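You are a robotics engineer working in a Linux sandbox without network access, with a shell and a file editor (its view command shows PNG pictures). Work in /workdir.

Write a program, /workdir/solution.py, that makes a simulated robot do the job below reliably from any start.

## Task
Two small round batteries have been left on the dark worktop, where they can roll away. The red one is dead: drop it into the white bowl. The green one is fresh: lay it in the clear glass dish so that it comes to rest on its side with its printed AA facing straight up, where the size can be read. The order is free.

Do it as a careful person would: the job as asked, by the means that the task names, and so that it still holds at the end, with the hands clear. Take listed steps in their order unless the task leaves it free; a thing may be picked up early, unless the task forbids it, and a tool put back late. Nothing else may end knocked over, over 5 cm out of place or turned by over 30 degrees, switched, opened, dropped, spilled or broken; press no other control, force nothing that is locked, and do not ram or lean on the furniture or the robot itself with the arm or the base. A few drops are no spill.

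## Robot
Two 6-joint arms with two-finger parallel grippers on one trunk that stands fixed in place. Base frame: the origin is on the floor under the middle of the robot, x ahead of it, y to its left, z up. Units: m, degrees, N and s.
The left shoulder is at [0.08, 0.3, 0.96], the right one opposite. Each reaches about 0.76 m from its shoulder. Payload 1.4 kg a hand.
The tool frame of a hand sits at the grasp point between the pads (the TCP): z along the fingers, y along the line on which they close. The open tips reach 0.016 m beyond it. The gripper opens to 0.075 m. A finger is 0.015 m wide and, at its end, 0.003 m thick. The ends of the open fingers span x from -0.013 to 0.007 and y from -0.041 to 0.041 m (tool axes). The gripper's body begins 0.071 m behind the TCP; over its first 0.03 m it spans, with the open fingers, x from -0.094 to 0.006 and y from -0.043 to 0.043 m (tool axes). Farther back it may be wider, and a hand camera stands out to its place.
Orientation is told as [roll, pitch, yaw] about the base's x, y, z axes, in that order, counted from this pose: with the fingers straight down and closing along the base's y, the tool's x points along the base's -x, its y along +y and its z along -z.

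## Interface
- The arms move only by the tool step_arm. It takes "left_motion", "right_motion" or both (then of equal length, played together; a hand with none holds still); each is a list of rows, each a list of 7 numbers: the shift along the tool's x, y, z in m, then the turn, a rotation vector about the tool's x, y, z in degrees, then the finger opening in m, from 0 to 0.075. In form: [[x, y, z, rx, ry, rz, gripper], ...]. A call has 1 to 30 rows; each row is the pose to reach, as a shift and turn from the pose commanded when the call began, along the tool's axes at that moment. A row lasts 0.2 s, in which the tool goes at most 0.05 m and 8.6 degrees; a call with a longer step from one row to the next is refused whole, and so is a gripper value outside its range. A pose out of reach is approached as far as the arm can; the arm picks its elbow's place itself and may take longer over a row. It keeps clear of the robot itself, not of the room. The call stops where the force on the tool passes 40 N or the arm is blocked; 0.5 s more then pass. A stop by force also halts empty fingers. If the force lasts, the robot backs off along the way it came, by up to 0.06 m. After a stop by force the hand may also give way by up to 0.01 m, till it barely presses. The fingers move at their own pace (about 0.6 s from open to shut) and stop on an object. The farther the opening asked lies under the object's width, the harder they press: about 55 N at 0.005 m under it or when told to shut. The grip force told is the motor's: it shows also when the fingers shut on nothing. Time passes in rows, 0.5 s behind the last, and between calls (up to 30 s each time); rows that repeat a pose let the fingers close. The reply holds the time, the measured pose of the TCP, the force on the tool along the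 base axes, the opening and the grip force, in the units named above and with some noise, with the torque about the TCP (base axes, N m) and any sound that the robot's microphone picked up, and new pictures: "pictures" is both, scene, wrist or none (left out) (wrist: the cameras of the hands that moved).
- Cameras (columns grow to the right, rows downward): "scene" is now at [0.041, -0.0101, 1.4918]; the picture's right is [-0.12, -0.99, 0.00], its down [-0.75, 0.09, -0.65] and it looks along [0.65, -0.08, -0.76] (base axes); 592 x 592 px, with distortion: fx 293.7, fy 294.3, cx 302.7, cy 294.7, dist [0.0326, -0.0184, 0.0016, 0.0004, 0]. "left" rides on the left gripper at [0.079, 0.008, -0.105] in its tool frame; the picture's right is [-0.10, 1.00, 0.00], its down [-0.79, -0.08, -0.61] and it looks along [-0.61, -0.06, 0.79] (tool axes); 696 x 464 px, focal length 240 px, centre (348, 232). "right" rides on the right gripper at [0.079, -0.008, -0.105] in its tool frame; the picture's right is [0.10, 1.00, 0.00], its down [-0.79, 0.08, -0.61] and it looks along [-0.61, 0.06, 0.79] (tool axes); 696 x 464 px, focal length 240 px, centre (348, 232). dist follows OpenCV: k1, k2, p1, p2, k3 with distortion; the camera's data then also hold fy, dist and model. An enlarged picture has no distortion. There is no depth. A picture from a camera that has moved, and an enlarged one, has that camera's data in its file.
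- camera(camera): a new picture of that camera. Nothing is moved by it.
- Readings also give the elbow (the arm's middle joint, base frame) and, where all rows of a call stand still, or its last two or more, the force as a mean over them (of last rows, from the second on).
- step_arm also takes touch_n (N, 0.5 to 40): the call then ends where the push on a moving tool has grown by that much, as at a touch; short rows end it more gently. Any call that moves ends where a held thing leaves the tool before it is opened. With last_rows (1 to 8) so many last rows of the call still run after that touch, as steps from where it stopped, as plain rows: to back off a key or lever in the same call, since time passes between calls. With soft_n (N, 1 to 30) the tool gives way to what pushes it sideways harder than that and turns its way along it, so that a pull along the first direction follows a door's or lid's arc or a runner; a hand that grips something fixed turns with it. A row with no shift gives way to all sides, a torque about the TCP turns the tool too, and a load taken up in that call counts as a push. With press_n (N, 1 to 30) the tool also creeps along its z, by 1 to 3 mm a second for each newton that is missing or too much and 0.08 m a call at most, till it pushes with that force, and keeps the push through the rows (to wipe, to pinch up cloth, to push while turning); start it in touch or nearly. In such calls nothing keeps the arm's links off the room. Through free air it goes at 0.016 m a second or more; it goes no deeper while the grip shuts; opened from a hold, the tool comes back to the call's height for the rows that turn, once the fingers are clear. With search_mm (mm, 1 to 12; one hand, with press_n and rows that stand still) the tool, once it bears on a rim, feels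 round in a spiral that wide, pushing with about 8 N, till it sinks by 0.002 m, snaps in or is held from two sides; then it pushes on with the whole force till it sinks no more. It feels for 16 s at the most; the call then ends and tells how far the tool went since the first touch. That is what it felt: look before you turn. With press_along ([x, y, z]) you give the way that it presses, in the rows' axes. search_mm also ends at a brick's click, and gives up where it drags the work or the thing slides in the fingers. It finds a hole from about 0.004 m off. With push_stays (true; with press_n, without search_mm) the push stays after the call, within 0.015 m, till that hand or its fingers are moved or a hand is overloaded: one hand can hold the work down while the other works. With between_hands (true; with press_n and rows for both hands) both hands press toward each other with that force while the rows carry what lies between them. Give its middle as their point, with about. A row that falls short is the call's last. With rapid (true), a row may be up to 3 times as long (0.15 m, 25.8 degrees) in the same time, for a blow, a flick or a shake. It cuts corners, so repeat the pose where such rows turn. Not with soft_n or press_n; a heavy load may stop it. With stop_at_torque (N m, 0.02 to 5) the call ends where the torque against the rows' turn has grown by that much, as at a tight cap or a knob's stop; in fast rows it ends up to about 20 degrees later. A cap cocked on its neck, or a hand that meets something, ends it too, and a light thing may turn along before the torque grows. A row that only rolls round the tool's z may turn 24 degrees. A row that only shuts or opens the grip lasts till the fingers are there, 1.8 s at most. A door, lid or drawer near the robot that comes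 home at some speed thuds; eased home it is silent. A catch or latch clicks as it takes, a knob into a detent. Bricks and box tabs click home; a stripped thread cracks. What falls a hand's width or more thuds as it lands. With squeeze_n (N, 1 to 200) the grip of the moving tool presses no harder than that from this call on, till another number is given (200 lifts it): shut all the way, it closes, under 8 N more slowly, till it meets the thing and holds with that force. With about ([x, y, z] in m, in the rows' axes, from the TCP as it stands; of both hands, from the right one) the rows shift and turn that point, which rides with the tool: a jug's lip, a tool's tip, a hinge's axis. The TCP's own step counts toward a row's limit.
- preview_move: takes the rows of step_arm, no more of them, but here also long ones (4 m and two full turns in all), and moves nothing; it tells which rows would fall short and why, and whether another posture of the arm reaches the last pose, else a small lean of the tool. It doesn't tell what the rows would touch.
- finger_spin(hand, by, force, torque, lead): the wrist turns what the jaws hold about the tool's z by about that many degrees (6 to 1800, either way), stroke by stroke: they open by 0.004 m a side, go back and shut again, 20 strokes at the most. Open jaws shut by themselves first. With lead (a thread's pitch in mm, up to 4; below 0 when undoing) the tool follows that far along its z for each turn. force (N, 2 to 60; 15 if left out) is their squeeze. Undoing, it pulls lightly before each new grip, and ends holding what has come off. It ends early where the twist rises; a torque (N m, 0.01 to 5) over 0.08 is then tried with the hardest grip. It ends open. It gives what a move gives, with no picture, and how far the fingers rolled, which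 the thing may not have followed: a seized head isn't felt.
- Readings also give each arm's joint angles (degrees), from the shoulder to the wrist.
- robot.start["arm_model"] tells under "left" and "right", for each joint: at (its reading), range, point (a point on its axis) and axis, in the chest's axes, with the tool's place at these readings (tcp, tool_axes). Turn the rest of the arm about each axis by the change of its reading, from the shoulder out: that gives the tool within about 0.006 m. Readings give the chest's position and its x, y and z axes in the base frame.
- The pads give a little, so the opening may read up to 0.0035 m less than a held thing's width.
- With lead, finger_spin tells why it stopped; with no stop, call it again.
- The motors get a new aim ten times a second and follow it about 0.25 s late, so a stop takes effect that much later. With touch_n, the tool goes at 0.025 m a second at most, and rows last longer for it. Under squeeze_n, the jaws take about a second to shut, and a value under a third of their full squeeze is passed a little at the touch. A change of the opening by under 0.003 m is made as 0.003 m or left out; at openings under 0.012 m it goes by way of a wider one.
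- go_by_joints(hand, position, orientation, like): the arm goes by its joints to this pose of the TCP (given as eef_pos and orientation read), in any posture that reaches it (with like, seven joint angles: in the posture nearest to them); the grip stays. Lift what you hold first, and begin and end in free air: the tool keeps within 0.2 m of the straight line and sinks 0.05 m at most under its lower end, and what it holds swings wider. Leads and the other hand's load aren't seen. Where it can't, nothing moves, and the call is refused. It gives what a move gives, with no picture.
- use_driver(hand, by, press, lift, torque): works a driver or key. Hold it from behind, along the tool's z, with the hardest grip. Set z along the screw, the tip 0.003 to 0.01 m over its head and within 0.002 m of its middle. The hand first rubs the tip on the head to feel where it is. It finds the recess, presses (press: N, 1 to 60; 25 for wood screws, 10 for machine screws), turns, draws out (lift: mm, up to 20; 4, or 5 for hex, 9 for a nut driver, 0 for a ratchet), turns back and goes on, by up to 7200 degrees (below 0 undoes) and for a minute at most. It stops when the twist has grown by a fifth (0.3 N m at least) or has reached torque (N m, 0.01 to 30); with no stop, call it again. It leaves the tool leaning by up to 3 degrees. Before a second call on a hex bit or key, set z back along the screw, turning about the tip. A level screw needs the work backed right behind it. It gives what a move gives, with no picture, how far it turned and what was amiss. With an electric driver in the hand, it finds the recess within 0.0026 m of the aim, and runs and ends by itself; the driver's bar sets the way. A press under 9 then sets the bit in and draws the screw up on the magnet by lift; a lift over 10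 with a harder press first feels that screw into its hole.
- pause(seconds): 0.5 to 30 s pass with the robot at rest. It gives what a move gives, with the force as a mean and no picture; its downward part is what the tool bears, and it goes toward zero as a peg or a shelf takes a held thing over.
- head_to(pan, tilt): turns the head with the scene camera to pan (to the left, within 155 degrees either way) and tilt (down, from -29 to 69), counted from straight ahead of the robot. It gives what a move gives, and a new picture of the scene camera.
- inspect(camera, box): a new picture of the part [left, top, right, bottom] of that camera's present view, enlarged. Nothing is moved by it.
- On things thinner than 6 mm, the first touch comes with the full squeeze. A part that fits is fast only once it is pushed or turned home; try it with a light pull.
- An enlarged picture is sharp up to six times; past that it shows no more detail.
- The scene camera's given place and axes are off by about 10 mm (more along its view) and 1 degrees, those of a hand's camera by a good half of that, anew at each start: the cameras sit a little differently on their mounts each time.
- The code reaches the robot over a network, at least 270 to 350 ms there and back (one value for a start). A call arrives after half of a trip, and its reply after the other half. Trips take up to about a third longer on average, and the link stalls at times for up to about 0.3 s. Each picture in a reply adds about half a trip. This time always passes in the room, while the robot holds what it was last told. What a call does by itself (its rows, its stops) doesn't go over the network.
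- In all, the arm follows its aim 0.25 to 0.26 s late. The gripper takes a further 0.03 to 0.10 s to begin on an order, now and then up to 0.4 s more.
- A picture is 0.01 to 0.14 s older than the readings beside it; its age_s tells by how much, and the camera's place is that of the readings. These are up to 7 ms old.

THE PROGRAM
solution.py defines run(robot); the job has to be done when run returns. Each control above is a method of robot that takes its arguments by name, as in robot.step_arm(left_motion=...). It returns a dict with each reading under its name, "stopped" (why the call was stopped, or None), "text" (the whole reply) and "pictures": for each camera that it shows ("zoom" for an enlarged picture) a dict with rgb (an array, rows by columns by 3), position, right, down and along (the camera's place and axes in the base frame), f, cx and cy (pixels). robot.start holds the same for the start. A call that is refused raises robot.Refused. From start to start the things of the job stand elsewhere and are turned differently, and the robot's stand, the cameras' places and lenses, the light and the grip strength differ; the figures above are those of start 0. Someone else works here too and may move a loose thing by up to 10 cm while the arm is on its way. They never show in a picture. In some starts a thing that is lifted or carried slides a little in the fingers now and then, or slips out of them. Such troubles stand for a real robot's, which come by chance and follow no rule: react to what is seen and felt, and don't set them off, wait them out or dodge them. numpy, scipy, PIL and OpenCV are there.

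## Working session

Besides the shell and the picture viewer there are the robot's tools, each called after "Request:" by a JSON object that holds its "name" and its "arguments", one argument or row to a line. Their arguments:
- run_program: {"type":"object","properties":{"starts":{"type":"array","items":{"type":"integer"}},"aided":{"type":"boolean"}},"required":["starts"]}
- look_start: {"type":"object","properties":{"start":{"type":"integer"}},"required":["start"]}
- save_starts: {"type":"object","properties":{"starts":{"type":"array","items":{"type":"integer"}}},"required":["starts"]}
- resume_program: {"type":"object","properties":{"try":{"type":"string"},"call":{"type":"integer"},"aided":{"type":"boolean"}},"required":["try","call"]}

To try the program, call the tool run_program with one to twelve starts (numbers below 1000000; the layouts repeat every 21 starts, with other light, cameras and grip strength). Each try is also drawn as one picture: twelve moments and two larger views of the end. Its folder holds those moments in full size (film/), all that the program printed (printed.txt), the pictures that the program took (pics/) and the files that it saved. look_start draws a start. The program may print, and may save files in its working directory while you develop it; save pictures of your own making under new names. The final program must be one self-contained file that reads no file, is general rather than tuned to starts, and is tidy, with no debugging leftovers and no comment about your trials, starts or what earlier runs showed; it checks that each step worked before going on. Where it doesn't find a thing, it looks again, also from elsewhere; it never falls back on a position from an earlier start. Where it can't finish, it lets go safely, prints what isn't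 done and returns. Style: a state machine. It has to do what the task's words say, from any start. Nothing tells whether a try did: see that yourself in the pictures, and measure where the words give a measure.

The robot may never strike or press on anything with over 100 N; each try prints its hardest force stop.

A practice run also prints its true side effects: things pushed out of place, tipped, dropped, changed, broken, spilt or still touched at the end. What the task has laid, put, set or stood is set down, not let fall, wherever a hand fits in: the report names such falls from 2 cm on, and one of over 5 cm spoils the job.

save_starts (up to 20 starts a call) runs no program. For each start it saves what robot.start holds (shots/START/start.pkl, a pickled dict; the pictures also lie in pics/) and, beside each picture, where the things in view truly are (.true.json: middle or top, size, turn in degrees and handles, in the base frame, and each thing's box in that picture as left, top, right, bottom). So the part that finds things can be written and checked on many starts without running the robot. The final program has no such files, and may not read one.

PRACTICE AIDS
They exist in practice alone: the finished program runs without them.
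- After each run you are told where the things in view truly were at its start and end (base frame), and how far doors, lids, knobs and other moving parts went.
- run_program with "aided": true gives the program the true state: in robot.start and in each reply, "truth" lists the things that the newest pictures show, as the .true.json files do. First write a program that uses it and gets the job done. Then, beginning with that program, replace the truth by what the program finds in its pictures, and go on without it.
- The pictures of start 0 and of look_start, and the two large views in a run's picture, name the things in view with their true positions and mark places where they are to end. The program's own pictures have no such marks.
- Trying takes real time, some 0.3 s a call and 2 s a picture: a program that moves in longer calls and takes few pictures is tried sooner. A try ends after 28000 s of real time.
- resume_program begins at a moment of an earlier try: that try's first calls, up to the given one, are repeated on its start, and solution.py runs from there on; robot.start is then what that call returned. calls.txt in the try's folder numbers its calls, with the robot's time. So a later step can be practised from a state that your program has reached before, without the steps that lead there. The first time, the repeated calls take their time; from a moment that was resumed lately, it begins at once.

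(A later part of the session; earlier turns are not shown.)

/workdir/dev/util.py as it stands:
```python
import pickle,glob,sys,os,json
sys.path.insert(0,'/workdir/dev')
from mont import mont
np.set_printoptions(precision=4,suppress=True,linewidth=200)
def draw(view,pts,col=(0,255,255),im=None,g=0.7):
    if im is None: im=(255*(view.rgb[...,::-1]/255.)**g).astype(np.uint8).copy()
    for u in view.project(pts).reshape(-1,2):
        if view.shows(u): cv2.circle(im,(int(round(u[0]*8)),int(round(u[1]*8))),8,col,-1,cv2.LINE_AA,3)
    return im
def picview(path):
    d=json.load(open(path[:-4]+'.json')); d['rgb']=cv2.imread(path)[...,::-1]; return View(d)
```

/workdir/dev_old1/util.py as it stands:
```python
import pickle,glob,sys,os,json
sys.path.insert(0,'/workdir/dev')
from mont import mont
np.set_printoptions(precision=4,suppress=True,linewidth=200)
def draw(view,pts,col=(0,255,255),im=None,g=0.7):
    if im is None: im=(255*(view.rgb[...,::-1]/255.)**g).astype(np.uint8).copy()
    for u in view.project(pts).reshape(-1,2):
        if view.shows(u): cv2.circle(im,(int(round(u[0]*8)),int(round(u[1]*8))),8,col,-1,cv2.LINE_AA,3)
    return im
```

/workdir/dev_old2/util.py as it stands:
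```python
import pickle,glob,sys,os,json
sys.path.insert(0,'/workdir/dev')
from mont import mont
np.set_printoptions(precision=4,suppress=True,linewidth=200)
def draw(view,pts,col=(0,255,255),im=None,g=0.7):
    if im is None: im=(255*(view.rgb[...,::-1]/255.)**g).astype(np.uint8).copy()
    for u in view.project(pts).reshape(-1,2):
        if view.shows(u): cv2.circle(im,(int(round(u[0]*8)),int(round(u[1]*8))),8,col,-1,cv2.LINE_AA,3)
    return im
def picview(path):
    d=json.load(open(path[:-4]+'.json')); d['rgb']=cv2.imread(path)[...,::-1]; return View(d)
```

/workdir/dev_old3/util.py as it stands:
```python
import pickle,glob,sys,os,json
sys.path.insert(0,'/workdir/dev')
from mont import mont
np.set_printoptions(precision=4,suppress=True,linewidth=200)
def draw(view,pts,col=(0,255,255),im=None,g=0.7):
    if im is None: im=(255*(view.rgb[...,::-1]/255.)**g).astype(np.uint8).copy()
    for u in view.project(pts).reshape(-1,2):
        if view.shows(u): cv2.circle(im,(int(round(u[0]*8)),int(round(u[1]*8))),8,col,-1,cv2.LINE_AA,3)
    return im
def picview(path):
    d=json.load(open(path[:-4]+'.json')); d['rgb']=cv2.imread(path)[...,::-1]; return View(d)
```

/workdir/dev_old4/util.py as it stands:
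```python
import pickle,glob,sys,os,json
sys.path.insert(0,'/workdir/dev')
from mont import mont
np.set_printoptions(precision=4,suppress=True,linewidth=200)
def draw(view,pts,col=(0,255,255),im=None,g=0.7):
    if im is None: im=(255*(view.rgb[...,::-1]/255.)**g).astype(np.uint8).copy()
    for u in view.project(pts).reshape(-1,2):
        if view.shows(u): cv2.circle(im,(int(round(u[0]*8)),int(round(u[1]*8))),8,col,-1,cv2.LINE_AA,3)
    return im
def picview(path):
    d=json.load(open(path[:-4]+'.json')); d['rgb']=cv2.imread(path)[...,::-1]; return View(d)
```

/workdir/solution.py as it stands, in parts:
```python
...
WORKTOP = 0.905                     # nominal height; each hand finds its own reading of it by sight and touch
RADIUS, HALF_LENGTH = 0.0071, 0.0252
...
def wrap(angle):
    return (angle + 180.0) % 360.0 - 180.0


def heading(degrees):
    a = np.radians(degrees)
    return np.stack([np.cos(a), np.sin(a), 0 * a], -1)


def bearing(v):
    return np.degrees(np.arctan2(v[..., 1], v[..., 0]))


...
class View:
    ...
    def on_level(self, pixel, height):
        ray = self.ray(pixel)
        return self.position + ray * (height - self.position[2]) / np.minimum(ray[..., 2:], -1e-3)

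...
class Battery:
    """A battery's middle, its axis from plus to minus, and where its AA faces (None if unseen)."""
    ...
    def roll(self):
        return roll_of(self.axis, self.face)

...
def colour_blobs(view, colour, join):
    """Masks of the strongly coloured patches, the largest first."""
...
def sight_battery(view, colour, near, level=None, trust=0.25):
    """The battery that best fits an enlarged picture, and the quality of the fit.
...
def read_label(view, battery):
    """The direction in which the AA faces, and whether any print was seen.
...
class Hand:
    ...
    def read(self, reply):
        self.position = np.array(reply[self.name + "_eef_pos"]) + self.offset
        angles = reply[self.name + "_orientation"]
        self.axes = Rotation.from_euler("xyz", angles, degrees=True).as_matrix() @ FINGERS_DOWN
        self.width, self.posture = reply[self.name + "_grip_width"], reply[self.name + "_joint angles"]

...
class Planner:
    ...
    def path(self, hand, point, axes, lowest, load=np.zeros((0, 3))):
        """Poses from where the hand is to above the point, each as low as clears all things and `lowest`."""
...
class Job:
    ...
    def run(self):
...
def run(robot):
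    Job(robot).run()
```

```bash
cd /workdir; cat dev/check.py; python3 dev/check.py runs/034_*; cat runs/034_*/printed.txt
```

```text
import sys
exec(open('/workdir/solution.py').read()); exec(open('/workdir/dev/util.py').read())
VERBOSE=False
ims=[]
for run in sys.argv[1:]:
    f=sorted(glob.glob(run+'/pics/*_zoom.png'),key=lambda f:int(f.split('/')[-1].split('_')[0]))[-1]; v=picview(f)
    place=v.on_level(v.size/2,0.917)
    b,q=sight_battery(v,'green',Battery(place,heading(0.)),0.917,trust=0); b.face,ok=read_label(v,b)
    print(run[-8:],'fit %.2f roll %.1f'%(q,b.roll()),ok,'yaw %.0f'%bearing(b.axis))
    c=v.project(b.centre); k=3; im=(255*(v.rgb[...,::-1]/255.)**0.6).astype(np.uint8)
    s=np.linalg.norm(v.project(b.centre+0.04*v.axes[0])-c); k=160/s
    M=np.array([[k,0,160-k*c[0]],[0,k,110-k*c[1]]]); im=cv2.warpAffine(im,M,(320,220),flags=cv2.INTER_CUBIC)
    for a in (-0.011,-0.008,0.013,0.016,0.019):
        u=M@np.r_[v.project(b.centre+a*b.axis+RADIUS*UP),1]; cv2.circle(im,(int(round(u[0])),int(round(u[1]))),2,(0,0,255),-1)
    cv2.putText(im,'%s roll %.0f'%(run.split('start')[1],b.roll()),(5,18),0,0.6,(0,255,255),1); ims.append(im)
mont(ims,4,'/workdir/pics/a.png')
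start600 fit 0.91 roll 4.5 True yaw 88
start601 fit 0.79 roll 4.4 True yaw -90
start602 fit 0.93 roll 5.1 True yaw -90
start603 fit 0.89 roll 7.0 True yaw -90
start604 fit 0.77 roll 4.4 True yaw 85
start605 fit 0.88 roll 6.7 True yaw 90
start606 fit 0.91 roll 6.4 True yaw -89
start607 fit 0.93 roll 4.3 True yaw -74
start608 fit 0.70 roll 4.0 True yaw -151
start609 fit 0.93 roll 6.0 True yaw 90
start610 fit 0.89 roll 7.5 True yaw -94
start611 fit 0.93 roll 4.6 True yaw -73
```

View /workdir/pics/a.png

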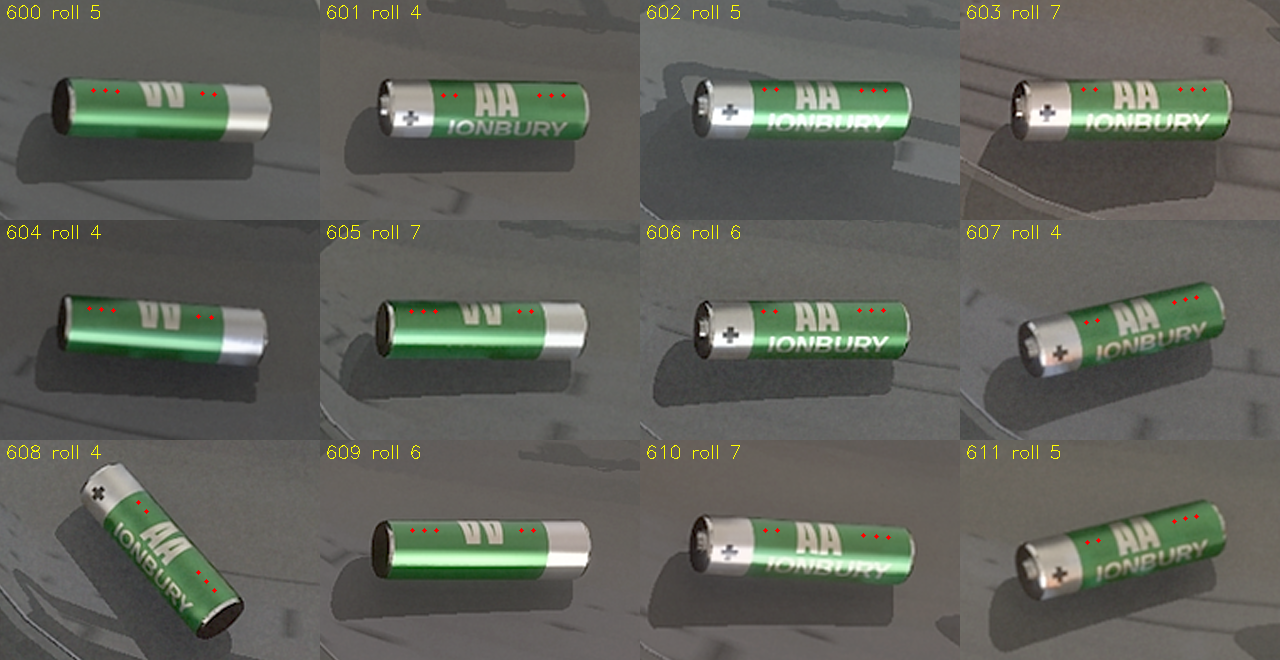

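Request:
{"name": "run_program", "arguments": {
  "starts": [612,613,614,615,616,617,618,619,620]
}}

```text
start 612: the program ran to its end; ended at 404 s after 180 calls; force stops 0; side effects: none; picture: runs/035_start612/film.png
truly, at the start (base frame, m): aa battery middle [0.439, 0.058, 0.912], turned 58.0 degrees; glass dish top [0.486, -0.189, 0.91], turned 147.0 degrees; aa battery middle [0.603, 0.15, 0.912], turned -36.0 degrees; bowl top [0.516, 0.284, 0.912], turned 140.0 degrees; white breakfast bowl middle [0.516, 0.284, 0.936], turned 140.0 degrees; glass dish middle [0.486, -0.189, 0.928], turned 147.0 degrees; coffee tally sheet middle [0.56, -0.425, 0.905], its own corners [[0.421, -0.325, 0.905], [0.429, -0.535, 0.905], [0.699, -0.525, 0.905], [0.691, -0.315, 0.906]], 100% lying open; pen middle [0.578, -0.399, 0.909], turned -165.0 degrees; red onion middle [0.497, -0.617, 0.963], turned -50.0 degrees; red onion middle [0.464, -0.662, 0.947], turned 155.0 degrees; yellow onion middle [0.564, -0.619, 0.946], turned -81.0 degrees; cutlery drawer middle [0.618, 0.035, 0.792], slid to 0.0 (shut 0.0, open 0.44); red onion middle [0.525, -0.658, 0.938], turned -7.0 degrees; drip grid middle [0.723, -0.225, 0.925], turned -90.0 degrees; snack bar middle [0.445, -0.62, 0.629], turned -88.0 degrees; mild coffee pod middle [0.667, -0.062, 0.922], turned 176.0 degrees
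truly, at the end (base frame, m): aa battery middle [0.459, -0.182, 0.917], turned -89.0 degrees; glass dish top [0.486, -0.189, 0.91], turned 147.0 degrees; aa battery middle [0.512, 0.282, 0.919], turned -1.0 degrees; bowl top [0.516, 0.284, 0.912], turned 140.0 degrees; red onion middle [0.497, -0.617, 0.963], turned -50.0 degrees; red onion middle [0.464, -0.662, 0.947], turned 155.0 degrees; white breakfast bowl middle [0.516, 0.284, 0.936], turned 140.0 degrees; red onion middle [0.463, -0.709, 0.986], turned -152.0 degrees; coffee tally sheet middle [0.56, -0.425, 0.905], its own corners [[0.421, -0.325, 0.905], [0.429, -0.535, 0.905], [0.699, -0.525, 0.905], [0.691, -0.315, 0.906]], 100% lying open; pen middle [0.578, -0.399, 0.909], turned -165.0 degrees; red onion middle [0.525, -0.658, 0.938], turned -7.0 degrees; glass dish middle [0.486, -0.189, 0.928], turned 147.0 degrees; yellow onion middle [0.442, -0.74, 0.939], turned -176.0 degrees; red onion middle [0.526, -0.694, 0.985], turned 141.0 degrees; yellow onion middle [0.564, -0.619, 0.946], turned -81.0 degrees; oven temperature dial middle [0.369, 0.68, 0.805], turned to -0.0 degrees (shut 0.0, open 260.0)
truly, parts that move: cutlery drawer slides from 0 (shut) to 440 (open) mm: 0 at the start, 0 to 0 on the way, 0 at the end; pod chamber lid turns from 0 (shut) to 85 (open) degrees: -0 at the start, -0 to -0 on the way, -0 at the end; large cup key slides from 0 (shut) to 3 (open) mm: -0 at the start, -0 to -0 on the way, -0 at the end; small cup key slides from 0 (shut) to 3 (open) mm: -0 at the start, -0 to -0 on the way, -0 at the end; oven temperature dial turns from 0 (shut) to 260 (open) degrees: -0 at the start, -0 to -0 on the way, -0 at the end

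start 613: the program ran to its end; ended at 975 s after 440 calls; force stops 0; side effects: none; picture: runs/035_start613/film.png
truly, at the start (base frame, m): aa battery middle [0.506, -0.014, 0.912], turned -177.0 degrees; glass dish top [0.434, -0.17, 0.91], turned -90.0 degrees; aa battery middle [0.449, 0.086, 0.912], turned -165.0 degrees; bowl top [0.598, 0.124, 0.912], turned -84.0 degrees; glass dish middle [0.434, -0.17, 0.928], turned -90.0 degrees; coffee tally sheet middle [0.56, -0.475, 0.905], its own corners [[0.421, -0.375, 0.905], [0.429, -0.585, 0.905], [0.699, -0.575, 0.905], [0.691, -0.365, 0.906]], 100% lying open; pen middle [0.578, -0.449, 0.909], turned -165.0 degrees; white breakfast bowl middle [0.598, 0.124, 0.936], turned -84.0 degrees; oven temperature dial middle [0.369, 0.63, 0.805], turned to -0.0 degrees (shut 0.0, open 260.0); red onion middle [0.497, -0.667, 0.963], turned -50.0 degrees; red onion middle [0.464, -0.712, 0.947], turned 155.0 degrees; yellow onion middle [0.564, -0.669, 0.946], turned -81.0 degrees; red onion middle [0.525, -0.708, 0.938], turned -7.0 degrees; snack bar middle [0.445, -0.67, 0.629], turned -88.0 degrees; snack bar middle [0.445, -0.669, 0.609], turned -90.0 degrees; snack bar middle [0.487, -0.671, 0.629], turned -92.0 degrees
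truly, at the end (base frame, m): aa battery middle [0.432, -0.175, 0.917], turned 46.0 degrees; glass dish top [0.434, -0.17, 0.91], turned -90.0 degrees; aa battery middle [0.594, 0.121, 0.919], turned 165.0 degrees; bowl top [0.598, 0.124, 0.912], turned -84.0 degrees; red onion middle [0.497, -0.667, 0.963], turned -50.0 degrees; oven temperature dial middle [0.369, 0.63, 0.805], turned to -0.0 degrees (shut 0.0, open 260.0); coffee tally sheet middle [0.56, -0.475, 0.905], its own corners [[0.421, -0.375, 0.905], [0.429, -0.585, 0.905], [0.699, -0.575, 0.905], [0.691, -0.365, 0.906]], 100% lying open; glass dish middle [0.434, -0.17, 0.928], turned -90.0 degrees; red onion middle [0.464, -0.712, 0.947], turned 155.0 degrees; pen middle [0.578, -0.449, 0.909], turned -165.0 degrees; red onion middle [0.463, -0.759, 0.986], turned -152.0 degrees; yellow onion middle [0.564, -0.669, 0.946], turned -81.0 degrees; red onion middle [0.525, -0.708, 0.938], turned -7.0 degrees; red onion middle [0.526, -0.744, 0.985], turned 141.0 degrees; yellow onion middle [0.442, -0.79, 0.939], turned -176.0 degrees; red onion middle [0.498, -0.759, 0.937], turned -118.0 degrees
truly, parts that move: oven temperature dial turns from 0 (shut) to 260 (open) degrees: -0 at the start, -0 to -0 on the way, -0 at the end; pod chamber lid turns from 0 (shut) to 85 (open) degrees: -0 at the start, -0 to -0 on the way, -0 at the end; small cup key slides from 0 (shut) to 3 (open) mm: -0 at the start, -0 to -0 on the way, -0 at the end; large cup key slides from 0 (shut) to 3 (open) mm: -0 at the start, -0 to -0 on the way, -0 at the end; cutlery drawer slides from 0 (shut) to 440 (open) mm: 0 at the start, 0 to 0 on the way, 0 at the end; pan drawer slides from 0 (shut) to 440 (open) mm: 0 at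 the start, 0 to 0 on the way, 0 at the end

start 614: the program ran to its end; ended at 521 s after 224 calls; force stops 0; side effects: none; picture: runs/035_start614/film.png
truly, at the start (base frame, m): aa battery middle [0.52, 0.069, 0.912], turned 97.0 degrees; glass dish top [0.391, -0.175, 0.91], turned 136.0 degrees; aa battery middle [0.427, 0.06, 0.912], turned -165.0 degrees; bowl top [0.357, 0.184, 0.912], turned -3.0 degrees; white breakfast bowl middle [0.357, 0.184, 0.936], turned -3.0 degrees; red onion middle [0.447, -0.617, 0.963], turned -50.0 degrees; red onion middle [0.414, -0.662, 0.947], turned 155.0 degrees; red onion middle [0.413, -0.709, 0.986], turned -152.0 degrees; coffee tally sheet middle [0.51, -0.425, 0.905], its own corners [[0.371, -0.325, 0.905], [0.379, -0.535, 0.905], [0.649, -0.525, 0.905], [0.641, -0.315, 0.906]], 100% lying open; red onion middle [0.475, -0.658, 0.938], turned -7.0 degrees; yellow onion middle [0.392, -0.74, 0.939], turned -176.0 degrees; yellow onion middle [0.514, -0.619, 0.946], turned -81.0 degrees; pen middle [0.528, -0.399, 0.909], turned -165.0 degrees; red onion middle [0.476, -0.694, 0.985], turned 141.0 degrees; red onion middle [0.448, -0.709, 0.937], turned -118.0 degrees; glass dish middle [0.391, -0.175, 0.928], turned 136.0 degrees
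truly, at the end (base frame, m): aa battery middle [0.396, -0.19, 0.917], turned 32.0 degrees; glass dish top [0.391, -0.175, 0.91], turned 136.0 degrees; aa battery middle [0.357, 0.186, 0.919], turned -108.0 degrees; bowl top [0.357, 0.184, 0.912], turned -3.0 degrees; red onion middle [0.447, -0.617, 0.963], turned -50.0 degrees; red onion middle [0.414, -0.662, 0.947], turned 155.0 degrees; red onion middle [0.413, -0.709, 0.986], turned -152.0 degrees; coffee tally sheet middle [0.51, -0.425, 0.905], its own corners [[0.371, -0.325, 0.905], [0.379, -0.535, 0.905], [0.649, -0.525, 0.905], [0.641, -0.315, 0.906]], 100% lying open; red onion middle [0.475, -0.658, 0.938], turned -7.0 degrees; red onion middle [0.476, -0.694, 0.985], turned 141.0 degrees; yellow onion middle [0.514, -0.619, 0.946], turned -81.0 degrees; pen middle [0.528, -0.399, 0.909], turned -165.0 degrees; yellow onion middle [0.392, -0.74, 0.939], turned -176.0 degrees; red onion middle [0.448, -0.709, 0.937], turned -118.0 degrees; white breakfast bowl middle [0.357, 0.184, 0.936], turned -3.0 degrees; oven temperature dial middle [0.319, 0.68, 0.805], turned to -0.0 degrees (shut 0.0, open 260.0)
truly, parts that move: pod chamber lid turns from 0 (shut) to 85 (open) degrees: -0 at the start, -0 to -0 on the way, -0 at the end; oven temperature dial turns from 0 (shut) to 260 (open) degrees: -0 at the start, -0 to -0 on the way, -0 at the end; large cup key slides from 0 (shut) to 3 (open) mm: -0 at the start, -0 to -0 on the way, -0 at the end; small cup key slides from 0 (shut) to 3 (open) mm: -0 at the start, -0 to -0 on the way, -0 at the end; cutlery drawer slides from 0 (shut) to 440 (open) mm: 0 at the start, 0 to 0 on the way, 0 at the end

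start 615: the program ran to its end; ended at 589 s after 250 calls; force stops 0; side effects: none; picture: runs/035_start615/film.png
truly, at the start (base frame, m): aa battery middle [0.474, -0.017, 0.912], turned 111.0 degrees; glass dish top [0.425, -0.242, 0.91], turned -66.0 degrees; aa battery middle [0.576, 0.039, 0.912], turned -120.0 degrees; bowl top [0.468, 0.178, 0.912], turned -60.0 degrees; white breakfast bowl middle [0.468, 0.178, 0.936], turned -60.0 degrees; red onion middle [0.447, -0.667, 0.963], turned -50.0 degrees; coffee tally sheet middle [0.51, -0.475, 0.905], its own corners [[0.371, -0.375, 0.905], [0.379, -0.585, 0.905], [0.649, -0.575, 0.905], [0.641, -0.365, 0.906]], 100% lying open; glass dish middle [0.425, -0.242, 0.928], turned -66.0 degrees; red onion middle [0.414, -0.712, 0.947], turned 155.0 degrees; pen middle [0.528, -0.449, 0.909], turned -165.0 degrees; red onion middle [0.413, -0.759, 0.986], turned -152.0 degrees; red onion middle [0.475, -0.708, 0.938], turned -7.0 degrees; yellow onion middle [0.514, -0.669, 0.946], turned -81.0 degrees; red onion middle [0.476, -0.744, 0.985], turned 141.0 degrees; yellow onion middle [0.392, -0.79, 0.939], turned -176.0 degrees; red onion middle [0.448, -0.759, 0.937], turned -118.0 degrees
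truly, at the end (base frame, m): aa battery middle [0.449, -0.245, 0.917], turned -89.0 degrees; glass dish top [0.425, -0.242, 0.91], turned -66.0 degrees; aa battery middle [0.465, 0.181, 0.919], turned -137.0 degrees; bowl top [0.468, 0.178, 0.912], turned -60.0 degrees; red onion middle [0.447, -0.667, 0.963], turned -50.0 degrees; coffee tally sheet middle [0.51, -0.475, 0.905], its own corners [[0.371, -0.375, 0.905], [0.379, -0.585, 0.905], [0.649, -0.575, 0.905], [0.641, -0.365, 0.906]], 100% lying open; glass dish middle [0.425, -0.242, 0.928], turned -66.0 degrees; pen middle [0.528, -0.449, 0.909], turned -165.0 degrees; red onion middle [0.414, -0.712, 0.947], turned 155.0 degrees; red onion middle [0.413, -0.759, 0.986], turned -152.0 degrees; yellow onion middle [0.514, -0.669, 0.946], turned -81.0 degrees; oven temperature dial middle [0.319, 0.63, 0.805], turned to -0.0 degrees (shut 0.0, open 260.0); red onion middle [0.475, -0.708, 0.938], turned -7.0 degrees; red onion middle [0.476, -0.744, 0.985], turned 141.0 degrees; white breakfast bowl middle [0.468, 0.178, 0.936], turned -60.0 degrees; red onion middle [0.448, -0.759, 0.937], turned -118.0 degrees
truly, parts that move: oven temperature dial turns from 0 (shut) to 260 (open) degrees: -0 at the start, -0 to -0 on the way, -0 at the end; pod chamber lid turns from 0 (shut) to 85 (open) degrees: -0 at the start, -0 to -0 on the way, -0 at the end; small cup key slides from 0 (shut) to 3 (open) mm: -0 at the start, -0 to -0 on the way, -0 at the end; cutlery drawer slides from 0 (shut) to 440 (open) mm: 0 at the start, 0 to 0 on the way, 0 at the end

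start 616: the program ran to its end; ended at 220 s after 95 calls; force stops 0; side effects: none; picture: runs/035_start616/film.png
truly, at the start (base frame, m): aa battery middle [0.443, 0.059, 0.912], turned -74.0 degrees; glass dish top [0.449, -0.135, 0.91], turned 30.0 degrees; aa battery middle [0.553, 0.098, 0.912], turned -38.0 degrees; bowl top [0.467, 0.279, 0.912], turned 97.0 degrees; white breakfast bowl middle [0.467, 0.279, 0.936], turned 97.0 degrees; glass dish middle [0.449, -0.135, 0.928], turned 30.0 degrees; coffee tally sheet middle [0.56, -0.425, 0.905], its own corners [[0.421, -0.325, 0.905], [0.429, -0.535, 0.905], [0.699, -0.525, 0.905], [0.691, -0.315, 0.906]], 100% lying open; pen middle [0.578, -0.399, 0.909], turned -165.0 degrees; red onion middle [0.497, -0.617, 0.963], turned -50.0 degrees; cutlery drawer middle [0.618, 0.035, 0.792], slid to 0.0 (shut 0.0, open 0.44); yellow onion middle [0.564, -0.619, 0.946], turned -81.0 degrees; drip grid middle [0.723, -0.225, 0.925], turned -90.0 degrees; red onion middle [0.525, -0.658, 0.938], turned -7.0 degrees; mild coffee pod middle [0.667, -0.062, 0.922], turned 176.0 degrees; snack bar middle [0.445, -0.62, 0.629], turned -88.0 degrees; snack bar middle [0.445, -0.619, 0.609], turned -90.0 degrees
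truly, at the end (base frame, m): aa battery middle [0.425, -0.135, 0.917], turned -96.0 degrees; glass dish top [0.449, -0.135, 0.91], turned 30.0 degrees; aa battery middle [0.464, 0.276, 0.919], turned -3.0 degrees; bowl top [0.467, 0.279, 0.912], turned 97.0 degrees; red onion middle [0.497, -0.617, 0.963], turned -50.0 degrees; white breakfast bowl middle [0.467, 0.279, 0.936], turned 97.0 degrees; red onion middle [0.464, -0.662, 0.947], turned 155.0 degrees; red onion middle [0.463, -0.709, 0.986], turned -152.0 degrees; coffee tally sheet middle [0.56, -0.425, 0.905], its own corners [[0.421, -0.325, 0.905], [0.429, -0.535, 0.905], [0.699, -0.525, 0.905], [0.691, -0.315, 0.906]], 100% lying open; red onion middle [0.525, -0.658, 0.938], turned -7.0 degrees; red onion middle [0.526, -0.694, 0.985], turned 141.0 degrees; yellow onion middle [0.442, -0.74, 0.939], turned -176.0 degrees; yellow onion middle [0.564, -0.619, 0.946], turned -81.0 degrees; red onion middle [0.498, -0.709, 0.937], turned -118.0 degrees; pen middle [0.578, -0.399, 0.909], turned -165.0 degrees; red onion middle [0.413, -0.789, 0.947], turned -106.0 degrees
truly, parts that move: cutlery drawer slides from 0 (shut) to 440 (open) mm: 0 at the start, 0 to 0 on the way, 0 at the end; pod chamber lid turns from 0 (shut) to 85 (open) degrees: -0 at the start, -0 to -0 on the way, -0 at the end; large cup key slides from 0 (shut) to 3 (open) mm: -0 at the start, -0 to -0 on the way, -0 at the end; oven temperature dial turns from 0 (shut) to 260 (open) degrees: -0 at the start, -0 to -0 on the way, -0 at the end; pan drawer slides from 0 (shut) to 440 (open) mm: 0 at the start, 0 to 0 on the way, 0 at the end

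start 617: the program ran to its end; ended at 408 s after 180 calls; force stops 0; side effects: none; picture: runs/035_start617/film.png
truly, at the start (base frame, m): aa battery middle [0.545, 0.012, 0.912], turned 155.0 degrees; glass dish top [0.431, -0.216, 0.91], turned -25.0 degrees; aa battery middle [0.471, -0.004, 0.912], turned 130.0 degrees; bowl top [0.391, 0.125, 0.912], turned 96.0 degrees; white breakfast bowl middle [0.391, 0.125, 0.936], turned 96.0 degrees; coffee tally sheet middle [0.51, -0.525, 0.905], its own corners [[0.371, -0.425, 0.905], [0.379, -0.635, 0.905], [0.649, -0.625, 0.905], [0.641, -0.415, 0.906]], 100% lying open; pen middle [0.528, -0.499, 0.909], turned -165.0 degrees; red onion middle [0.447, -0.717, 0.963], turned -50.0 degrees; glass dish middle [0.431, -0.216, 0.928], turned -25.0 degrees; red onion middle [0.414, -0.762, 0.947], turned 155.0 degrees; oven temperature dial middle [0.319, 0.58, 0.805], turned to -0.0 degrees (shut 0.0, open 260.0); yellow onion middle [0.514, -0.719, 0.946], turned -81.0 degrees; red onion middle [0.413, -0.809, 0.986], turned -152.0 degrees; red onion middle [0.475, -0.758, 0.938], turned -7.0 degrees; red onion middle [0.476, -0.794, 0.985], turned 141.0 degrees; red onion middle [0.448, -0.809, 0.937], turned -118.0 degrees
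truly, at the end (base frame, m): aa battery middle [0.45, -0.217, 0.917], turned 89.0 degrees; glass dish top [0.431, -0.216, 0.91], turned -25.0 degrees; aa battery middle [0.383, 0.123, 0.919], turned 135.0 degrees; bowl top [0.391, 0.125, 0.912], turned 96.0 degrees; coffee tally sheet middle [0.51, -0.525, 0.905], its own corners [[0.371, -0.425, 0.905], [0.379, -0.635, 0.905], [0.649, -0.625, 0.905], [0.641, -0.415, 0.906]], 100% lying open; pen middle [0.528, -0.499, 0.909], turned -165.0 degrees; oven temperature dial middle [0.319, 0.58, 0.805], turned to -0.0 degrees (shut 0.0, open 260.0); red onion middle [0.447, -0.717, 0.963], turned -50.0 degrees; glass dish middle [0.431, -0.216, 0.928], turned -25.0 degrees; red onion middle [0.414, -0.762, 0.947], turned 155.0 degrees; yellow onion middle [0.514, -0.719, 0.946], turned -81.0 degrees; red onion middle [0.413, -0.809, 0.986], turned -152.0 degrees; white breakfast bowl middle [0.391, 0.125, 0.936], turned 96.0 degrees; red onion middle [0.476, -0.794, 0.985], turned 141.0 degrees; pod chamber lid middle [0.679, -0.325, 1.132], turned to -0.0 degrees (shut 0.0, open 85.0); yellow onion middle [0.392, -0.84, 0.939], turned -176.0 degrees
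truly, parts that move: oven temperature dial turns from 0 (shut) to 260 (open) degrees: -0 at the start, -0 to -0 on the way, -0 at the end; pod chamber lid turns from 0 (shut) to 85 (open) degrees: -0 at the start, -0 to -0 on the way, -0 at the end; small cup key slides from 0 (shut) to 3 (open) mm: -0 at the start, -0 to -0 on the way, -0 at the end; cutlery drawer slides from 0 (shut) to 440 (open) mm: 0 at the start, 0 to 0 on the way, 0 at the end

start 618: the program ran to its end; ended at 576 s after 266 calls; force stops 0; side effects: none; picture: runs/035_start618/film.png
truly, at the start (base frame, m): aa battery middle [0.463, 0.005, 0.912], turned -35.0 degrees; glass dish top [0.483, -0.25, 0.91], turned 150.0 degrees; aa battery middle [0.586, -0.009, 0.912], turned 119.0 degrees; bowl top [0.483, 0.195, 0.912], turned 145.0 degrees; glass dish middle [0.483, -0.25, 0.928], turned 150.0 degrees; white breakfast bowl middle [0.483, 0.195, 0.936], turned 145.0 degrees; oven temperature dial middle [0.369, 0.63, 0.805], turned to -0.0 degrees (shut 0.0, open 260.0); coffee tally sheet middle [0.56, -0.475, 0.905], its own corners [[0.421, -0.375, 0.905], [0.429, -0.585, 0.905], [0.699, -0.575, 0.905], [0.691, -0.365, 0.906]], 100% lying open; pen middle [0.578, -0.449, 0.909], turned -165.0 degrees; mild coffee pod middle [0.667, -0.112, 0.922], turned 176.0 degrees; cutlery drawer middle [0.618, -0.015, 0.792], slid to 0.0 (shut 0.0, open 0.44); mild coffee pod middle [0.666, -0.057, 0.922], turned 178.0 degrees; drip grid middle [0.723, -0.275, 0.925], turned -90.0 degrees; long coffee pod middle [0.724, -0.112, 0.922], turned 178.0 degrees
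truly, at the end (base frame, m): aa battery middle [0.502, -0.246, 0.917], turned -90.0 degrees; glass dish top [0.483, -0.25, 0.91], turned 150.0 degrees; aa battery middle [0.491, 0.211, 0.919], turned 147.0 degrees; bowl top [0.483, 0.195, 0.912], turned 145.0 degrees; red onion middle [0.497, -0.667, 0.963], turned -50.0 degrees; glass dish middle [0.483, -0.25, 0.928], turned 150.0 degrees; oven temperature dial middle [0.369, 0.63, 0.805], turned to -0.0 degrees (shut 0.0, open 260.0); red onion middle [0.464, -0.712, 0.947], turned 155.0 degrees; coffee tally sheet middle [0.56, -0.475, 0.905], its own corners [[0.421, -0.375, 0.905], [0.429, -0.585, 0.905], [0.699, -0.575, 0.905], [0.691, -0.365, 0.906]], 100% lying open; red onion middle [0.463, -0.759, 0.986], turned -152.0 degrees; pen middle [0.578, -0.449, 0.909], turned -165.0 degrees; white breakfast bowl middle [0.483, 0.195, 0.936], turned 145.0 degrees; red onion middle [0.525, -0.708, 0.938], turned -7.0 degrees; yellow onion middle [0.564, -0.669, 0.946], turned -81.0 degrees; red onion middle [0.526, -0.744, 0.985], turned 141.0 degrees; yellow onion middle [0.442, -0.79, 0.939], turned -176.0 degrees
truly, parts that move: oven temperature dial turns from 0 (shut) to 260 (open) degrees: -0 at the start, -0 to -0 on the way, -0 at the end; cutlery drawer slides from 0 (shut) to 440 (open) mm: 0 at the start, 0 to 0 on the way, 0 at the end; pod chamber lid turns from 0 (shut) to 85 (open) degrees: -0 at the start, -0 to -0 on the way, -0 at the end; small cup key slides from 0 (shut) to 3 (open) mm: -0 at the start, -0 to -0 on the way, -0 at the end; pan drawer slides from 0 (shut) to 440 (open) mm: 0 at the start, 0 to 0 on the way, 0 at the end

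start 619: the program ran to its end; ended at 499 s after 231 calls; force stops 0; side effects: none; picture: runs/035_start619/film.png
truly, at the start (base frame, m): aa battery middle [0.508, 0.073, 0.912], turned -75.0 degrees; glass dish top [0.4, -0.182, 0.91], turned 41.0 degrees; aa battery middle [0.363, 0.184, 0.912], turned 178.0 degrees; bowl top [0.484, 0.265, 0.912], turned 82.0 degrees; white breakfast bowl middle [0.484, 0.265, 0.936], turned 82.0 degrees; red onion middle [0.447, -0.617, 0.963], turned -50.0 degrees; red onion middle [0.414, -0.662, 0.947], turned 155.0 degrees; coffee tally sheet middle [0.51, -0.425, 0.905], its own corners [[0.371, -0.325, 0.905], [0.379, -0.535, 0.905], [0.649, -0.525, 0.905], [0.641, -0.315, 0.906]], 100% lying open; red onion middle [0.413, -0.709, 0.986], turned -152.0 degrees; pen middle [0.528, -0.399, 0.909], turned -165.0 degrees; red onion middle [0.475, -0.658, 0.938], turned -7.0 degrees; yellow onion middle [0.514, -0.619, 0.946], turned -81.0 degrees; glass dish middle [0.4, -0.182, 0.928], turned 41.0 degrees; yellow onion middle [0.392, -0.74, 0.939], turned -176.0 degrees; red onion middle [0.476, -0.694, 0.985], turned 141.0 degrees; red onion middle [0.448, -0.709, 0.937], turned -118.0 degrees
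truly, at the end (base frame, m): aa battery middle [0.386, -0.174, 0.917], turned 90.0 degrees; glass dish top [0.399, -0.18, 0.91], turned 41.0 degrees; aa battery middle [0.478, 0.261, 0.919], turned 177.0 degrees; bowl top [0.484, 0.265, 0.912], turned 82.0 degrees; red onion middle [0.447, -0.617, 0.963], turned -50.0 degrees; coffee tally sheet middle [0.51, -0.425, 0.905], its own corners [[0.371, -0.325, 0.905], [0.379, -0.535, 0.905], [0.649, -0.525, 0.905], [0.641, -0.315, 0.906]], 100% lying open; red onion middle [0.414, -0.662, 0.947], turned 155.0 degrees; pen middle [0.528, -0.399, 0.909], turned -165.0 degrees; glass dish middle [0.399, -0.18, 0.928], turned 41.0 degrees; yellow onion middle [0.514, -0.619, 0.946], turned -81.0 degrees; red onion middle [0.475, -0.658, 0.938], turned -7.0 degrees; red onion middle [0.476, -0.694, 0.985], turned 141.0 degrees; white breakfast bowl middle [0.484, 0.265, 0.936], turned 82.0 degrees; red onion middle [0.448, -0.709, 0.937], turned -118.0 degrees; yellow onion middle [0.392, -0.74, 0.939], turned -176.0 degrees; oven temperature dial middle [0.319, 0.68, 0.805], turned to -0.0 degrees (shut 0.0, open 260.0)
truly, parts that move: pod chamber lid turns from 0 (shut) to 85 (open) degrees: -0 at the start, -0 to -0 on the way, -0 at the end; large cup key slides from 0 (shut) to 3 (open) mm: -0 at the start, -0 to -0 on the way, -0 at the end; small cup key slides from 0 (shut) to 3 (open) mm: -0 at the start, -0 to -0 on the way, -0 at the end; oven temperature dial turns from 0 (shut) to 260 (open) degrees: -0 at the start, -0 to -0 on the way, -0 at the end; cutlery drawer slides from 0 (shut) to 440 (open) mm: 0 at the start, 0 to 0 on the way, 0 at the end

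start 620: the program ran to its end; ended at 367 s after 162 calls; force stops 0; side effects: none; picture: runs/035_start620/film.png
truly, at the start (base frame, m): aa battery middle [0.521, 0.112, 0.912], turned 157.0 degrees; glass dish top [0.383, -0.165, 0.91], turned -161.0 degrees; aa battery middle [0.545, 0.17, 0.912], turned -49.0 degrees; bowl top [0.372, 0.228, 0.912], turned 150.0 degrees; white breakfast bowl middle [0.372, 0.228, 0.936], turned 150.0 degrees; red onion middle [0.447, -0.617, 0.963], turned -50.0 degrees; red onion middle [0.414, -0.662, 0.947], turned 155.0 degrees; red onion middle [0.413, -0.709, 0.986], turned -152.0 degrees; coffee tally sheet middle [0.51, -0.425, 0.905], its own corners [[0.371, -0.325, 0.905], [0.379, -0.535, 0.905], [0.649, -0.525, 0.905], [0.641, -0.315, 0.906]], 100% lying open; yellow onion middle [0.514, -0.619, 0.946], turned -81.0 degrees; pen middle [0.528, -0.399, 0.909], turned -165.0 degrees; yellow onion middle [0.392, -0.74, 0.939], turned -176.0 degrees; red onion middle [0.476, -0.694, 0.985], turned 141.0 degrees; red onion middle [0.448, -0.709, 0.937], turned -118.0 degrees; glass dish middle [0.383, -0.165, 0.928], turned -161.0 degrees; red onion middle [0.363, -0.789, 0.947], turned -106.0 degrees
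truly, at the end (base frame, m): aa battery middle [0.4, -0.184, 0.917], turned 31.0 degrees; glass dish top [0.383, -0.165, 0.91], turned -161.0 degrees; aa battery middle [0.369, 0.23, 0.919], turned -15.0 degrees; bowl top [0.372, 0.228, 0.912], turned 150.0 degrees; red onion middle [0.447, -0.617, 0.963], turned -50.0 degrees; red onion middle [0.414, -0.662, 0.947], turned 155.0 degrees; white breakfast bowl middle [0.372, 0.228, 0.936], turned 150.0 degrees; coffee tally sheet middle [0.51, -0.425, 0.905], its own corners [[0.371, -0.325, 0.905], [0.379, -0.535, 0.905], [0.649, -0.525, 0.905], [0.641, -0.315, 0.906]], 100% lying open; red onion middle [0.413, -0.709, 0.986], turned -152.0 degrees; pen middle [0.528, -0.399, 0.909], turned -165.0 degrees; yellow onion middle [0.514, -0.619, 0.946], turned -81.0 degrees; red onion middle [0.475, -0.658, 0.938], turned -7.0 degrees; red onion middle [0.476, -0.694, 0.985], turned 141.0 degrees; red onion middle [0.448, -0.709, 0.937], turned -118.0 degrees; yellow onion middle [0.392, -0.74, 0.939], turned -176.0 degrees; glass dish middle [0.383, -0.165, 0.928], turned -161.0 degrees
truly, parts that move: pod chamber lid turns from 0 (shut) to 85 (open) degrees: -0 at the start, -0 to -0 on the way, -0 at the end; oven temperature dial turns from 0 (shut) to 260 (open) degrees: -0 at the start, -0 to -0 on the way, -0 at the end; large cup key slides from 0 (shut) to 3 (open) mm: -0 at the start, -0 to -0 on the way, -0 at the end; small cup key slides from 0 (shut) to 3 (open) mm: -0 at the start, -0 to -0 on the way, -0 at the end; cutlery drawer slides from 0 (shut) to 440 (open) mm: 0 at the start, 0 to 0 on the way, 0 at the end
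```

```bash
cd /workdir; python3 dev/check.py runs/035_*; cat runs/035_*/printed.txt
```

```text
start612 fit 0.95 roll 8.0 True yaw -90
start613 fit 0.93 roll 4.1 True yaw 46
start614 fit 0.79 roll 4.8 True yaw 31
start615 fit 0.89 roll 4.6 True yaw -89
start616 fit 0.89 roll 3.9 True yaw -96
start617 fit 0.93 roll 7.4 True yaw 89
start618 fit 0.88 roll 5.2 True yaw -88
start619 fit 0.96 roll 3.4 True yaw 90
start620 fit 0.89 roll 5.5 True yaw 31
```

View /workdir/pics/a.png

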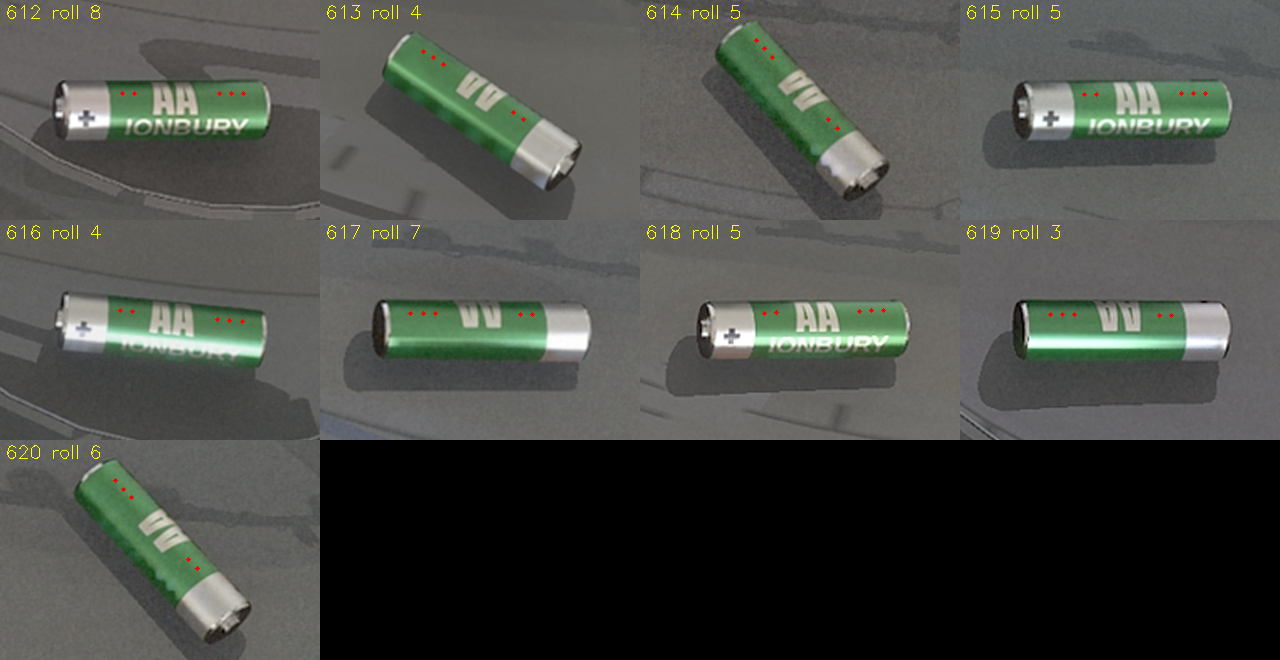

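```bash
cd /workdir; for r in runs/034_* runs/035_*; do echo -n "${r##*start}: stops $(grep -c go_by_joints $r/calls.txt) [$(grep go_by_joints $r/calls.txt | cut -d' ' -f1 | tr '\n' ' ')] surveys $(grep -c head_to $r/calls.txt) | "; done; echo; cat > dev/trace2.py <<'E'
import sys
exec(open('/workdir/solution.py').read()); exec(open('/workdir/dev/util.py').read())
from multiprocessing import Pool
def one(run):
    out={'red':[],'green':[]}
    for f in sorted(glob.glob(run+'/pics/*_zoom.png'),key=lambda f:int(f.split('/')[-1].split('_')[0])):
        v=picview(f)
        if v.position[2]<1.4: continue
        for c in out:
            bl=colour_blobs(v,c,3)
            if not bl: continue
            px=np.argwhere(bl[0]).mean(0)[::-1]
            if np.abs(px-v.size/2).max()>25: continue
            p=v.on_level(px,WORKTOP+RADIUS)
            b,q=sight_battery(v,c,Battery(p,heading(0.0)),WORKTOP+RADIUS)
            s='%d,%d/%d'%(*np.round(b.centre[:2]*100),round(bearing(b.axis)))
            if c=='green': b.face,pr=read_label(v,b); s+=' r%d%s'%(round(b.roll()),'' if pr else '?')
            if not out[c] or np.linalg.norm(out[c][-1][0]-b.centre)>0.003 or out[c][-1][2]@b.axis<0.99 or (c=='green' and abs(wrap(out[c][-1][3]-b.roll()))>8):
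                out[c].append((b.centre,os.path.basename(f).split('_')[0]+':'+s,b.axis,b.roll() if c=='green' else 0))
    return run[-3:]+' R '+' > '.join(x[1] for x in out['red'])+'\n    G '+' > '.join(x[1] for x in out['green'])
if __name__=='__main__':
    for l in Pool(4).imap(one,sys.argv[1:]): print(l)
E
python3 dev/trace2.py runs/034_* runs/035_*
```

```text
600: stops 0 [] surveys 8 | 601: stops 0 [] surveys 4 | 602: stops 0 [] surveys 7 | 603: stops 0 [] surveys 6 | 604: stops 0 [] surveys 5 | 605: stops 0 [] surveys 8 | 606: stops 1 [46 ] surveys 7 | 607: stops 0 [] surveys 5 | 608: stops 0 [] surveys 5 | 609: stops 0 [] surveys 8 | 610: stops 0 [] surveys 3 | 611: stops 0 [] surveys 8 | 612: stops 0 [] surveys 7 | 613: stops 3 [78 167 291 ] surveys 13 | 614: stops 0 [] surveys 8 | 615: stops 0 [] surveys 9 | 616: stops 0 [] surveys 4 | 617: stops 1 [43 ] surveys 7 | 618: stops 1 [226 ] surveys 10 | 619: stops 0 [] surveys 9 | 620: stops 0 [] surveys 6 | 
600 R 014:47,-1/-146 > 059:47,24/-105
    G 016:47,10/15 r46 > 112:47,3/104 r116? > 172:39,-12/47 r121? > 209:41,-11/118 r127? > 252:40,-12/164 r62 > 299:40,-12/117 r36 > 339:49,-31/88 r4
601 R 014:51,-1/-19 > 060:42,28/6
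    G 016:55,4/-107 r50 > 109:50,4/-89 r37 > 157:38,-21/-90 r5
602 R 014:58,-9/17 > 073:53,1/75 > 115:58,13/77
    G 016:50,-7/-46 r48 > 158:54,-11/-75 r32 > 194:52,-15/-75 r4 > 238:62,-29/-91 r5
603 R 014:51,8/143 > 067:55,30/179
    G 016:58,-1/-83 r46 > 108:56,-8/-59 r34 > 152:56,-12/-74 r-2 > 198:66,-27/-90 r7
604 R 014:54,10/-51 > 066:55,31/-3
    G 016:47,6/74 r44 > 117:46,4/86 r6 > 163:44,-18/85 r4
605 R 014:48,-3/-164 > 075:51,21/-102
    G 016:43,3/15 r47 > 141:46,-3/-60 r80 > 292:46,-3/-60 r88 > 336:45,-11/-150 r59 > 385:57,-25/90 r7
606 R 014:52,9/-130 > 064:54,20/-179
    G 016:48,-1/83 r46 > 088:54,-5/84 r-85 > 148:46,-12/-150 r-28 > 195:57,-25/-89 r6
607 R 014:56,18/100 > 054:48,32/90
    G 016:42,6/172 r45 > 106:46,4/-89 r35 > 165:46,-20/-74 r5
608 R 014:50,-1/-45 > 072:52,25/-2
    G 016:57,-5/-149 r47 > 125:48,-4/-105 r59 > 168:43,-17/-151 r5
609 R 014:45,1/-139 > 060:49,25/-103
    G 016:60,-1/-84 r47 > 111:52,3/-44 r86 > 173:47,-12/29 r31 > 221:55,-30/90 r39 > 263:58,-30/90 r6
610 R 017:57,-7/133 > 056:45,20/171
    G 019:51,-12/-99 r47 > 099:49,-33/-94 r8
611 R 014:46,12/50 > 038:47,6/52 > 076:62,19/-10
    G 016:40,2/-164 r46 > 123:46,11/-58 r59 > 185:46,-4/-72 r33 > 223:48,-22/-74 r5
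612 R 014:63,14/-37 > 096:54,28/-2
    G 016:45,5/57 r44 > 150:49,-4/0 r31 > 209:47,-20/-90 r8
613 R 014:45,8/-165 > 059:60,11/165
    G 016:51,-2/-177 r46 > 103:49,-2/-130 r16 > 117:44,-6/-141 r-84 > 173:46,0/92 r-92 > 199:45,6/110 r-104 > 240:46,21/166 r-48 > 293:44,-4/-179 r8 > 326:46,-7/-173 r168? > 376:46,20/-15 r108 > 422:46,29/15 r60 > 472:44,-19/46 r4
614 R 014:42,5/-165 > 072:36,18/-108
    G 016:51,6/95 r44 > 130:42,0/60 r32 > 168:42,0/62 r56 > 209:42,0/60 r32 > 256:39,-20/31 r5
615 R 014:57,2/-120 > 068:46,17/-137
    G 016:47,-3/111 r46 > 081:40,-3/118 r-166 > 131:42,-4/30 r-101 > 185:39,-1/86 r-77 > 223:40,-4/46 r-47 > 279:44,-27/-90 r5
616 R 014:56,10/-38 > 072:48,29/-3
    G 016:44,6/-75 r50 > 117:43,-13/-96 r4
617 R 014:45,-1/130 > 061:46,0/131 > 097:37,13/134
    G 016:53,1/154 r46 > 169:40,-3/105 r33 > 210:44,-22/89 r7
618 R 014:60,-1/121 > 042:62,8/-124 > 081:50,20/148
    G 016:47,0/-34 r46 > 128:48,-25/-89 r33 > 162:48,-25/-90 r23 > 233:49,-25/-89 r-32 > 258:51,-25/-91 r-21 > 295:52,-25/-88 r5
619 R 014:37,18/178 > 056:49,26/177
    G 016:52,6/-75 r47 > 177:41,-20/179 r-11 > 223:41,-19/90 r-22 > 261:39,-19/89 r3
620 R 014:52,17/-49 > 038:60,19/-40 > 080:35,23/-15
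    G 016:50,11/157 r45 > 137:38,5/137 r58 > 190:38,-19/32 r4
```

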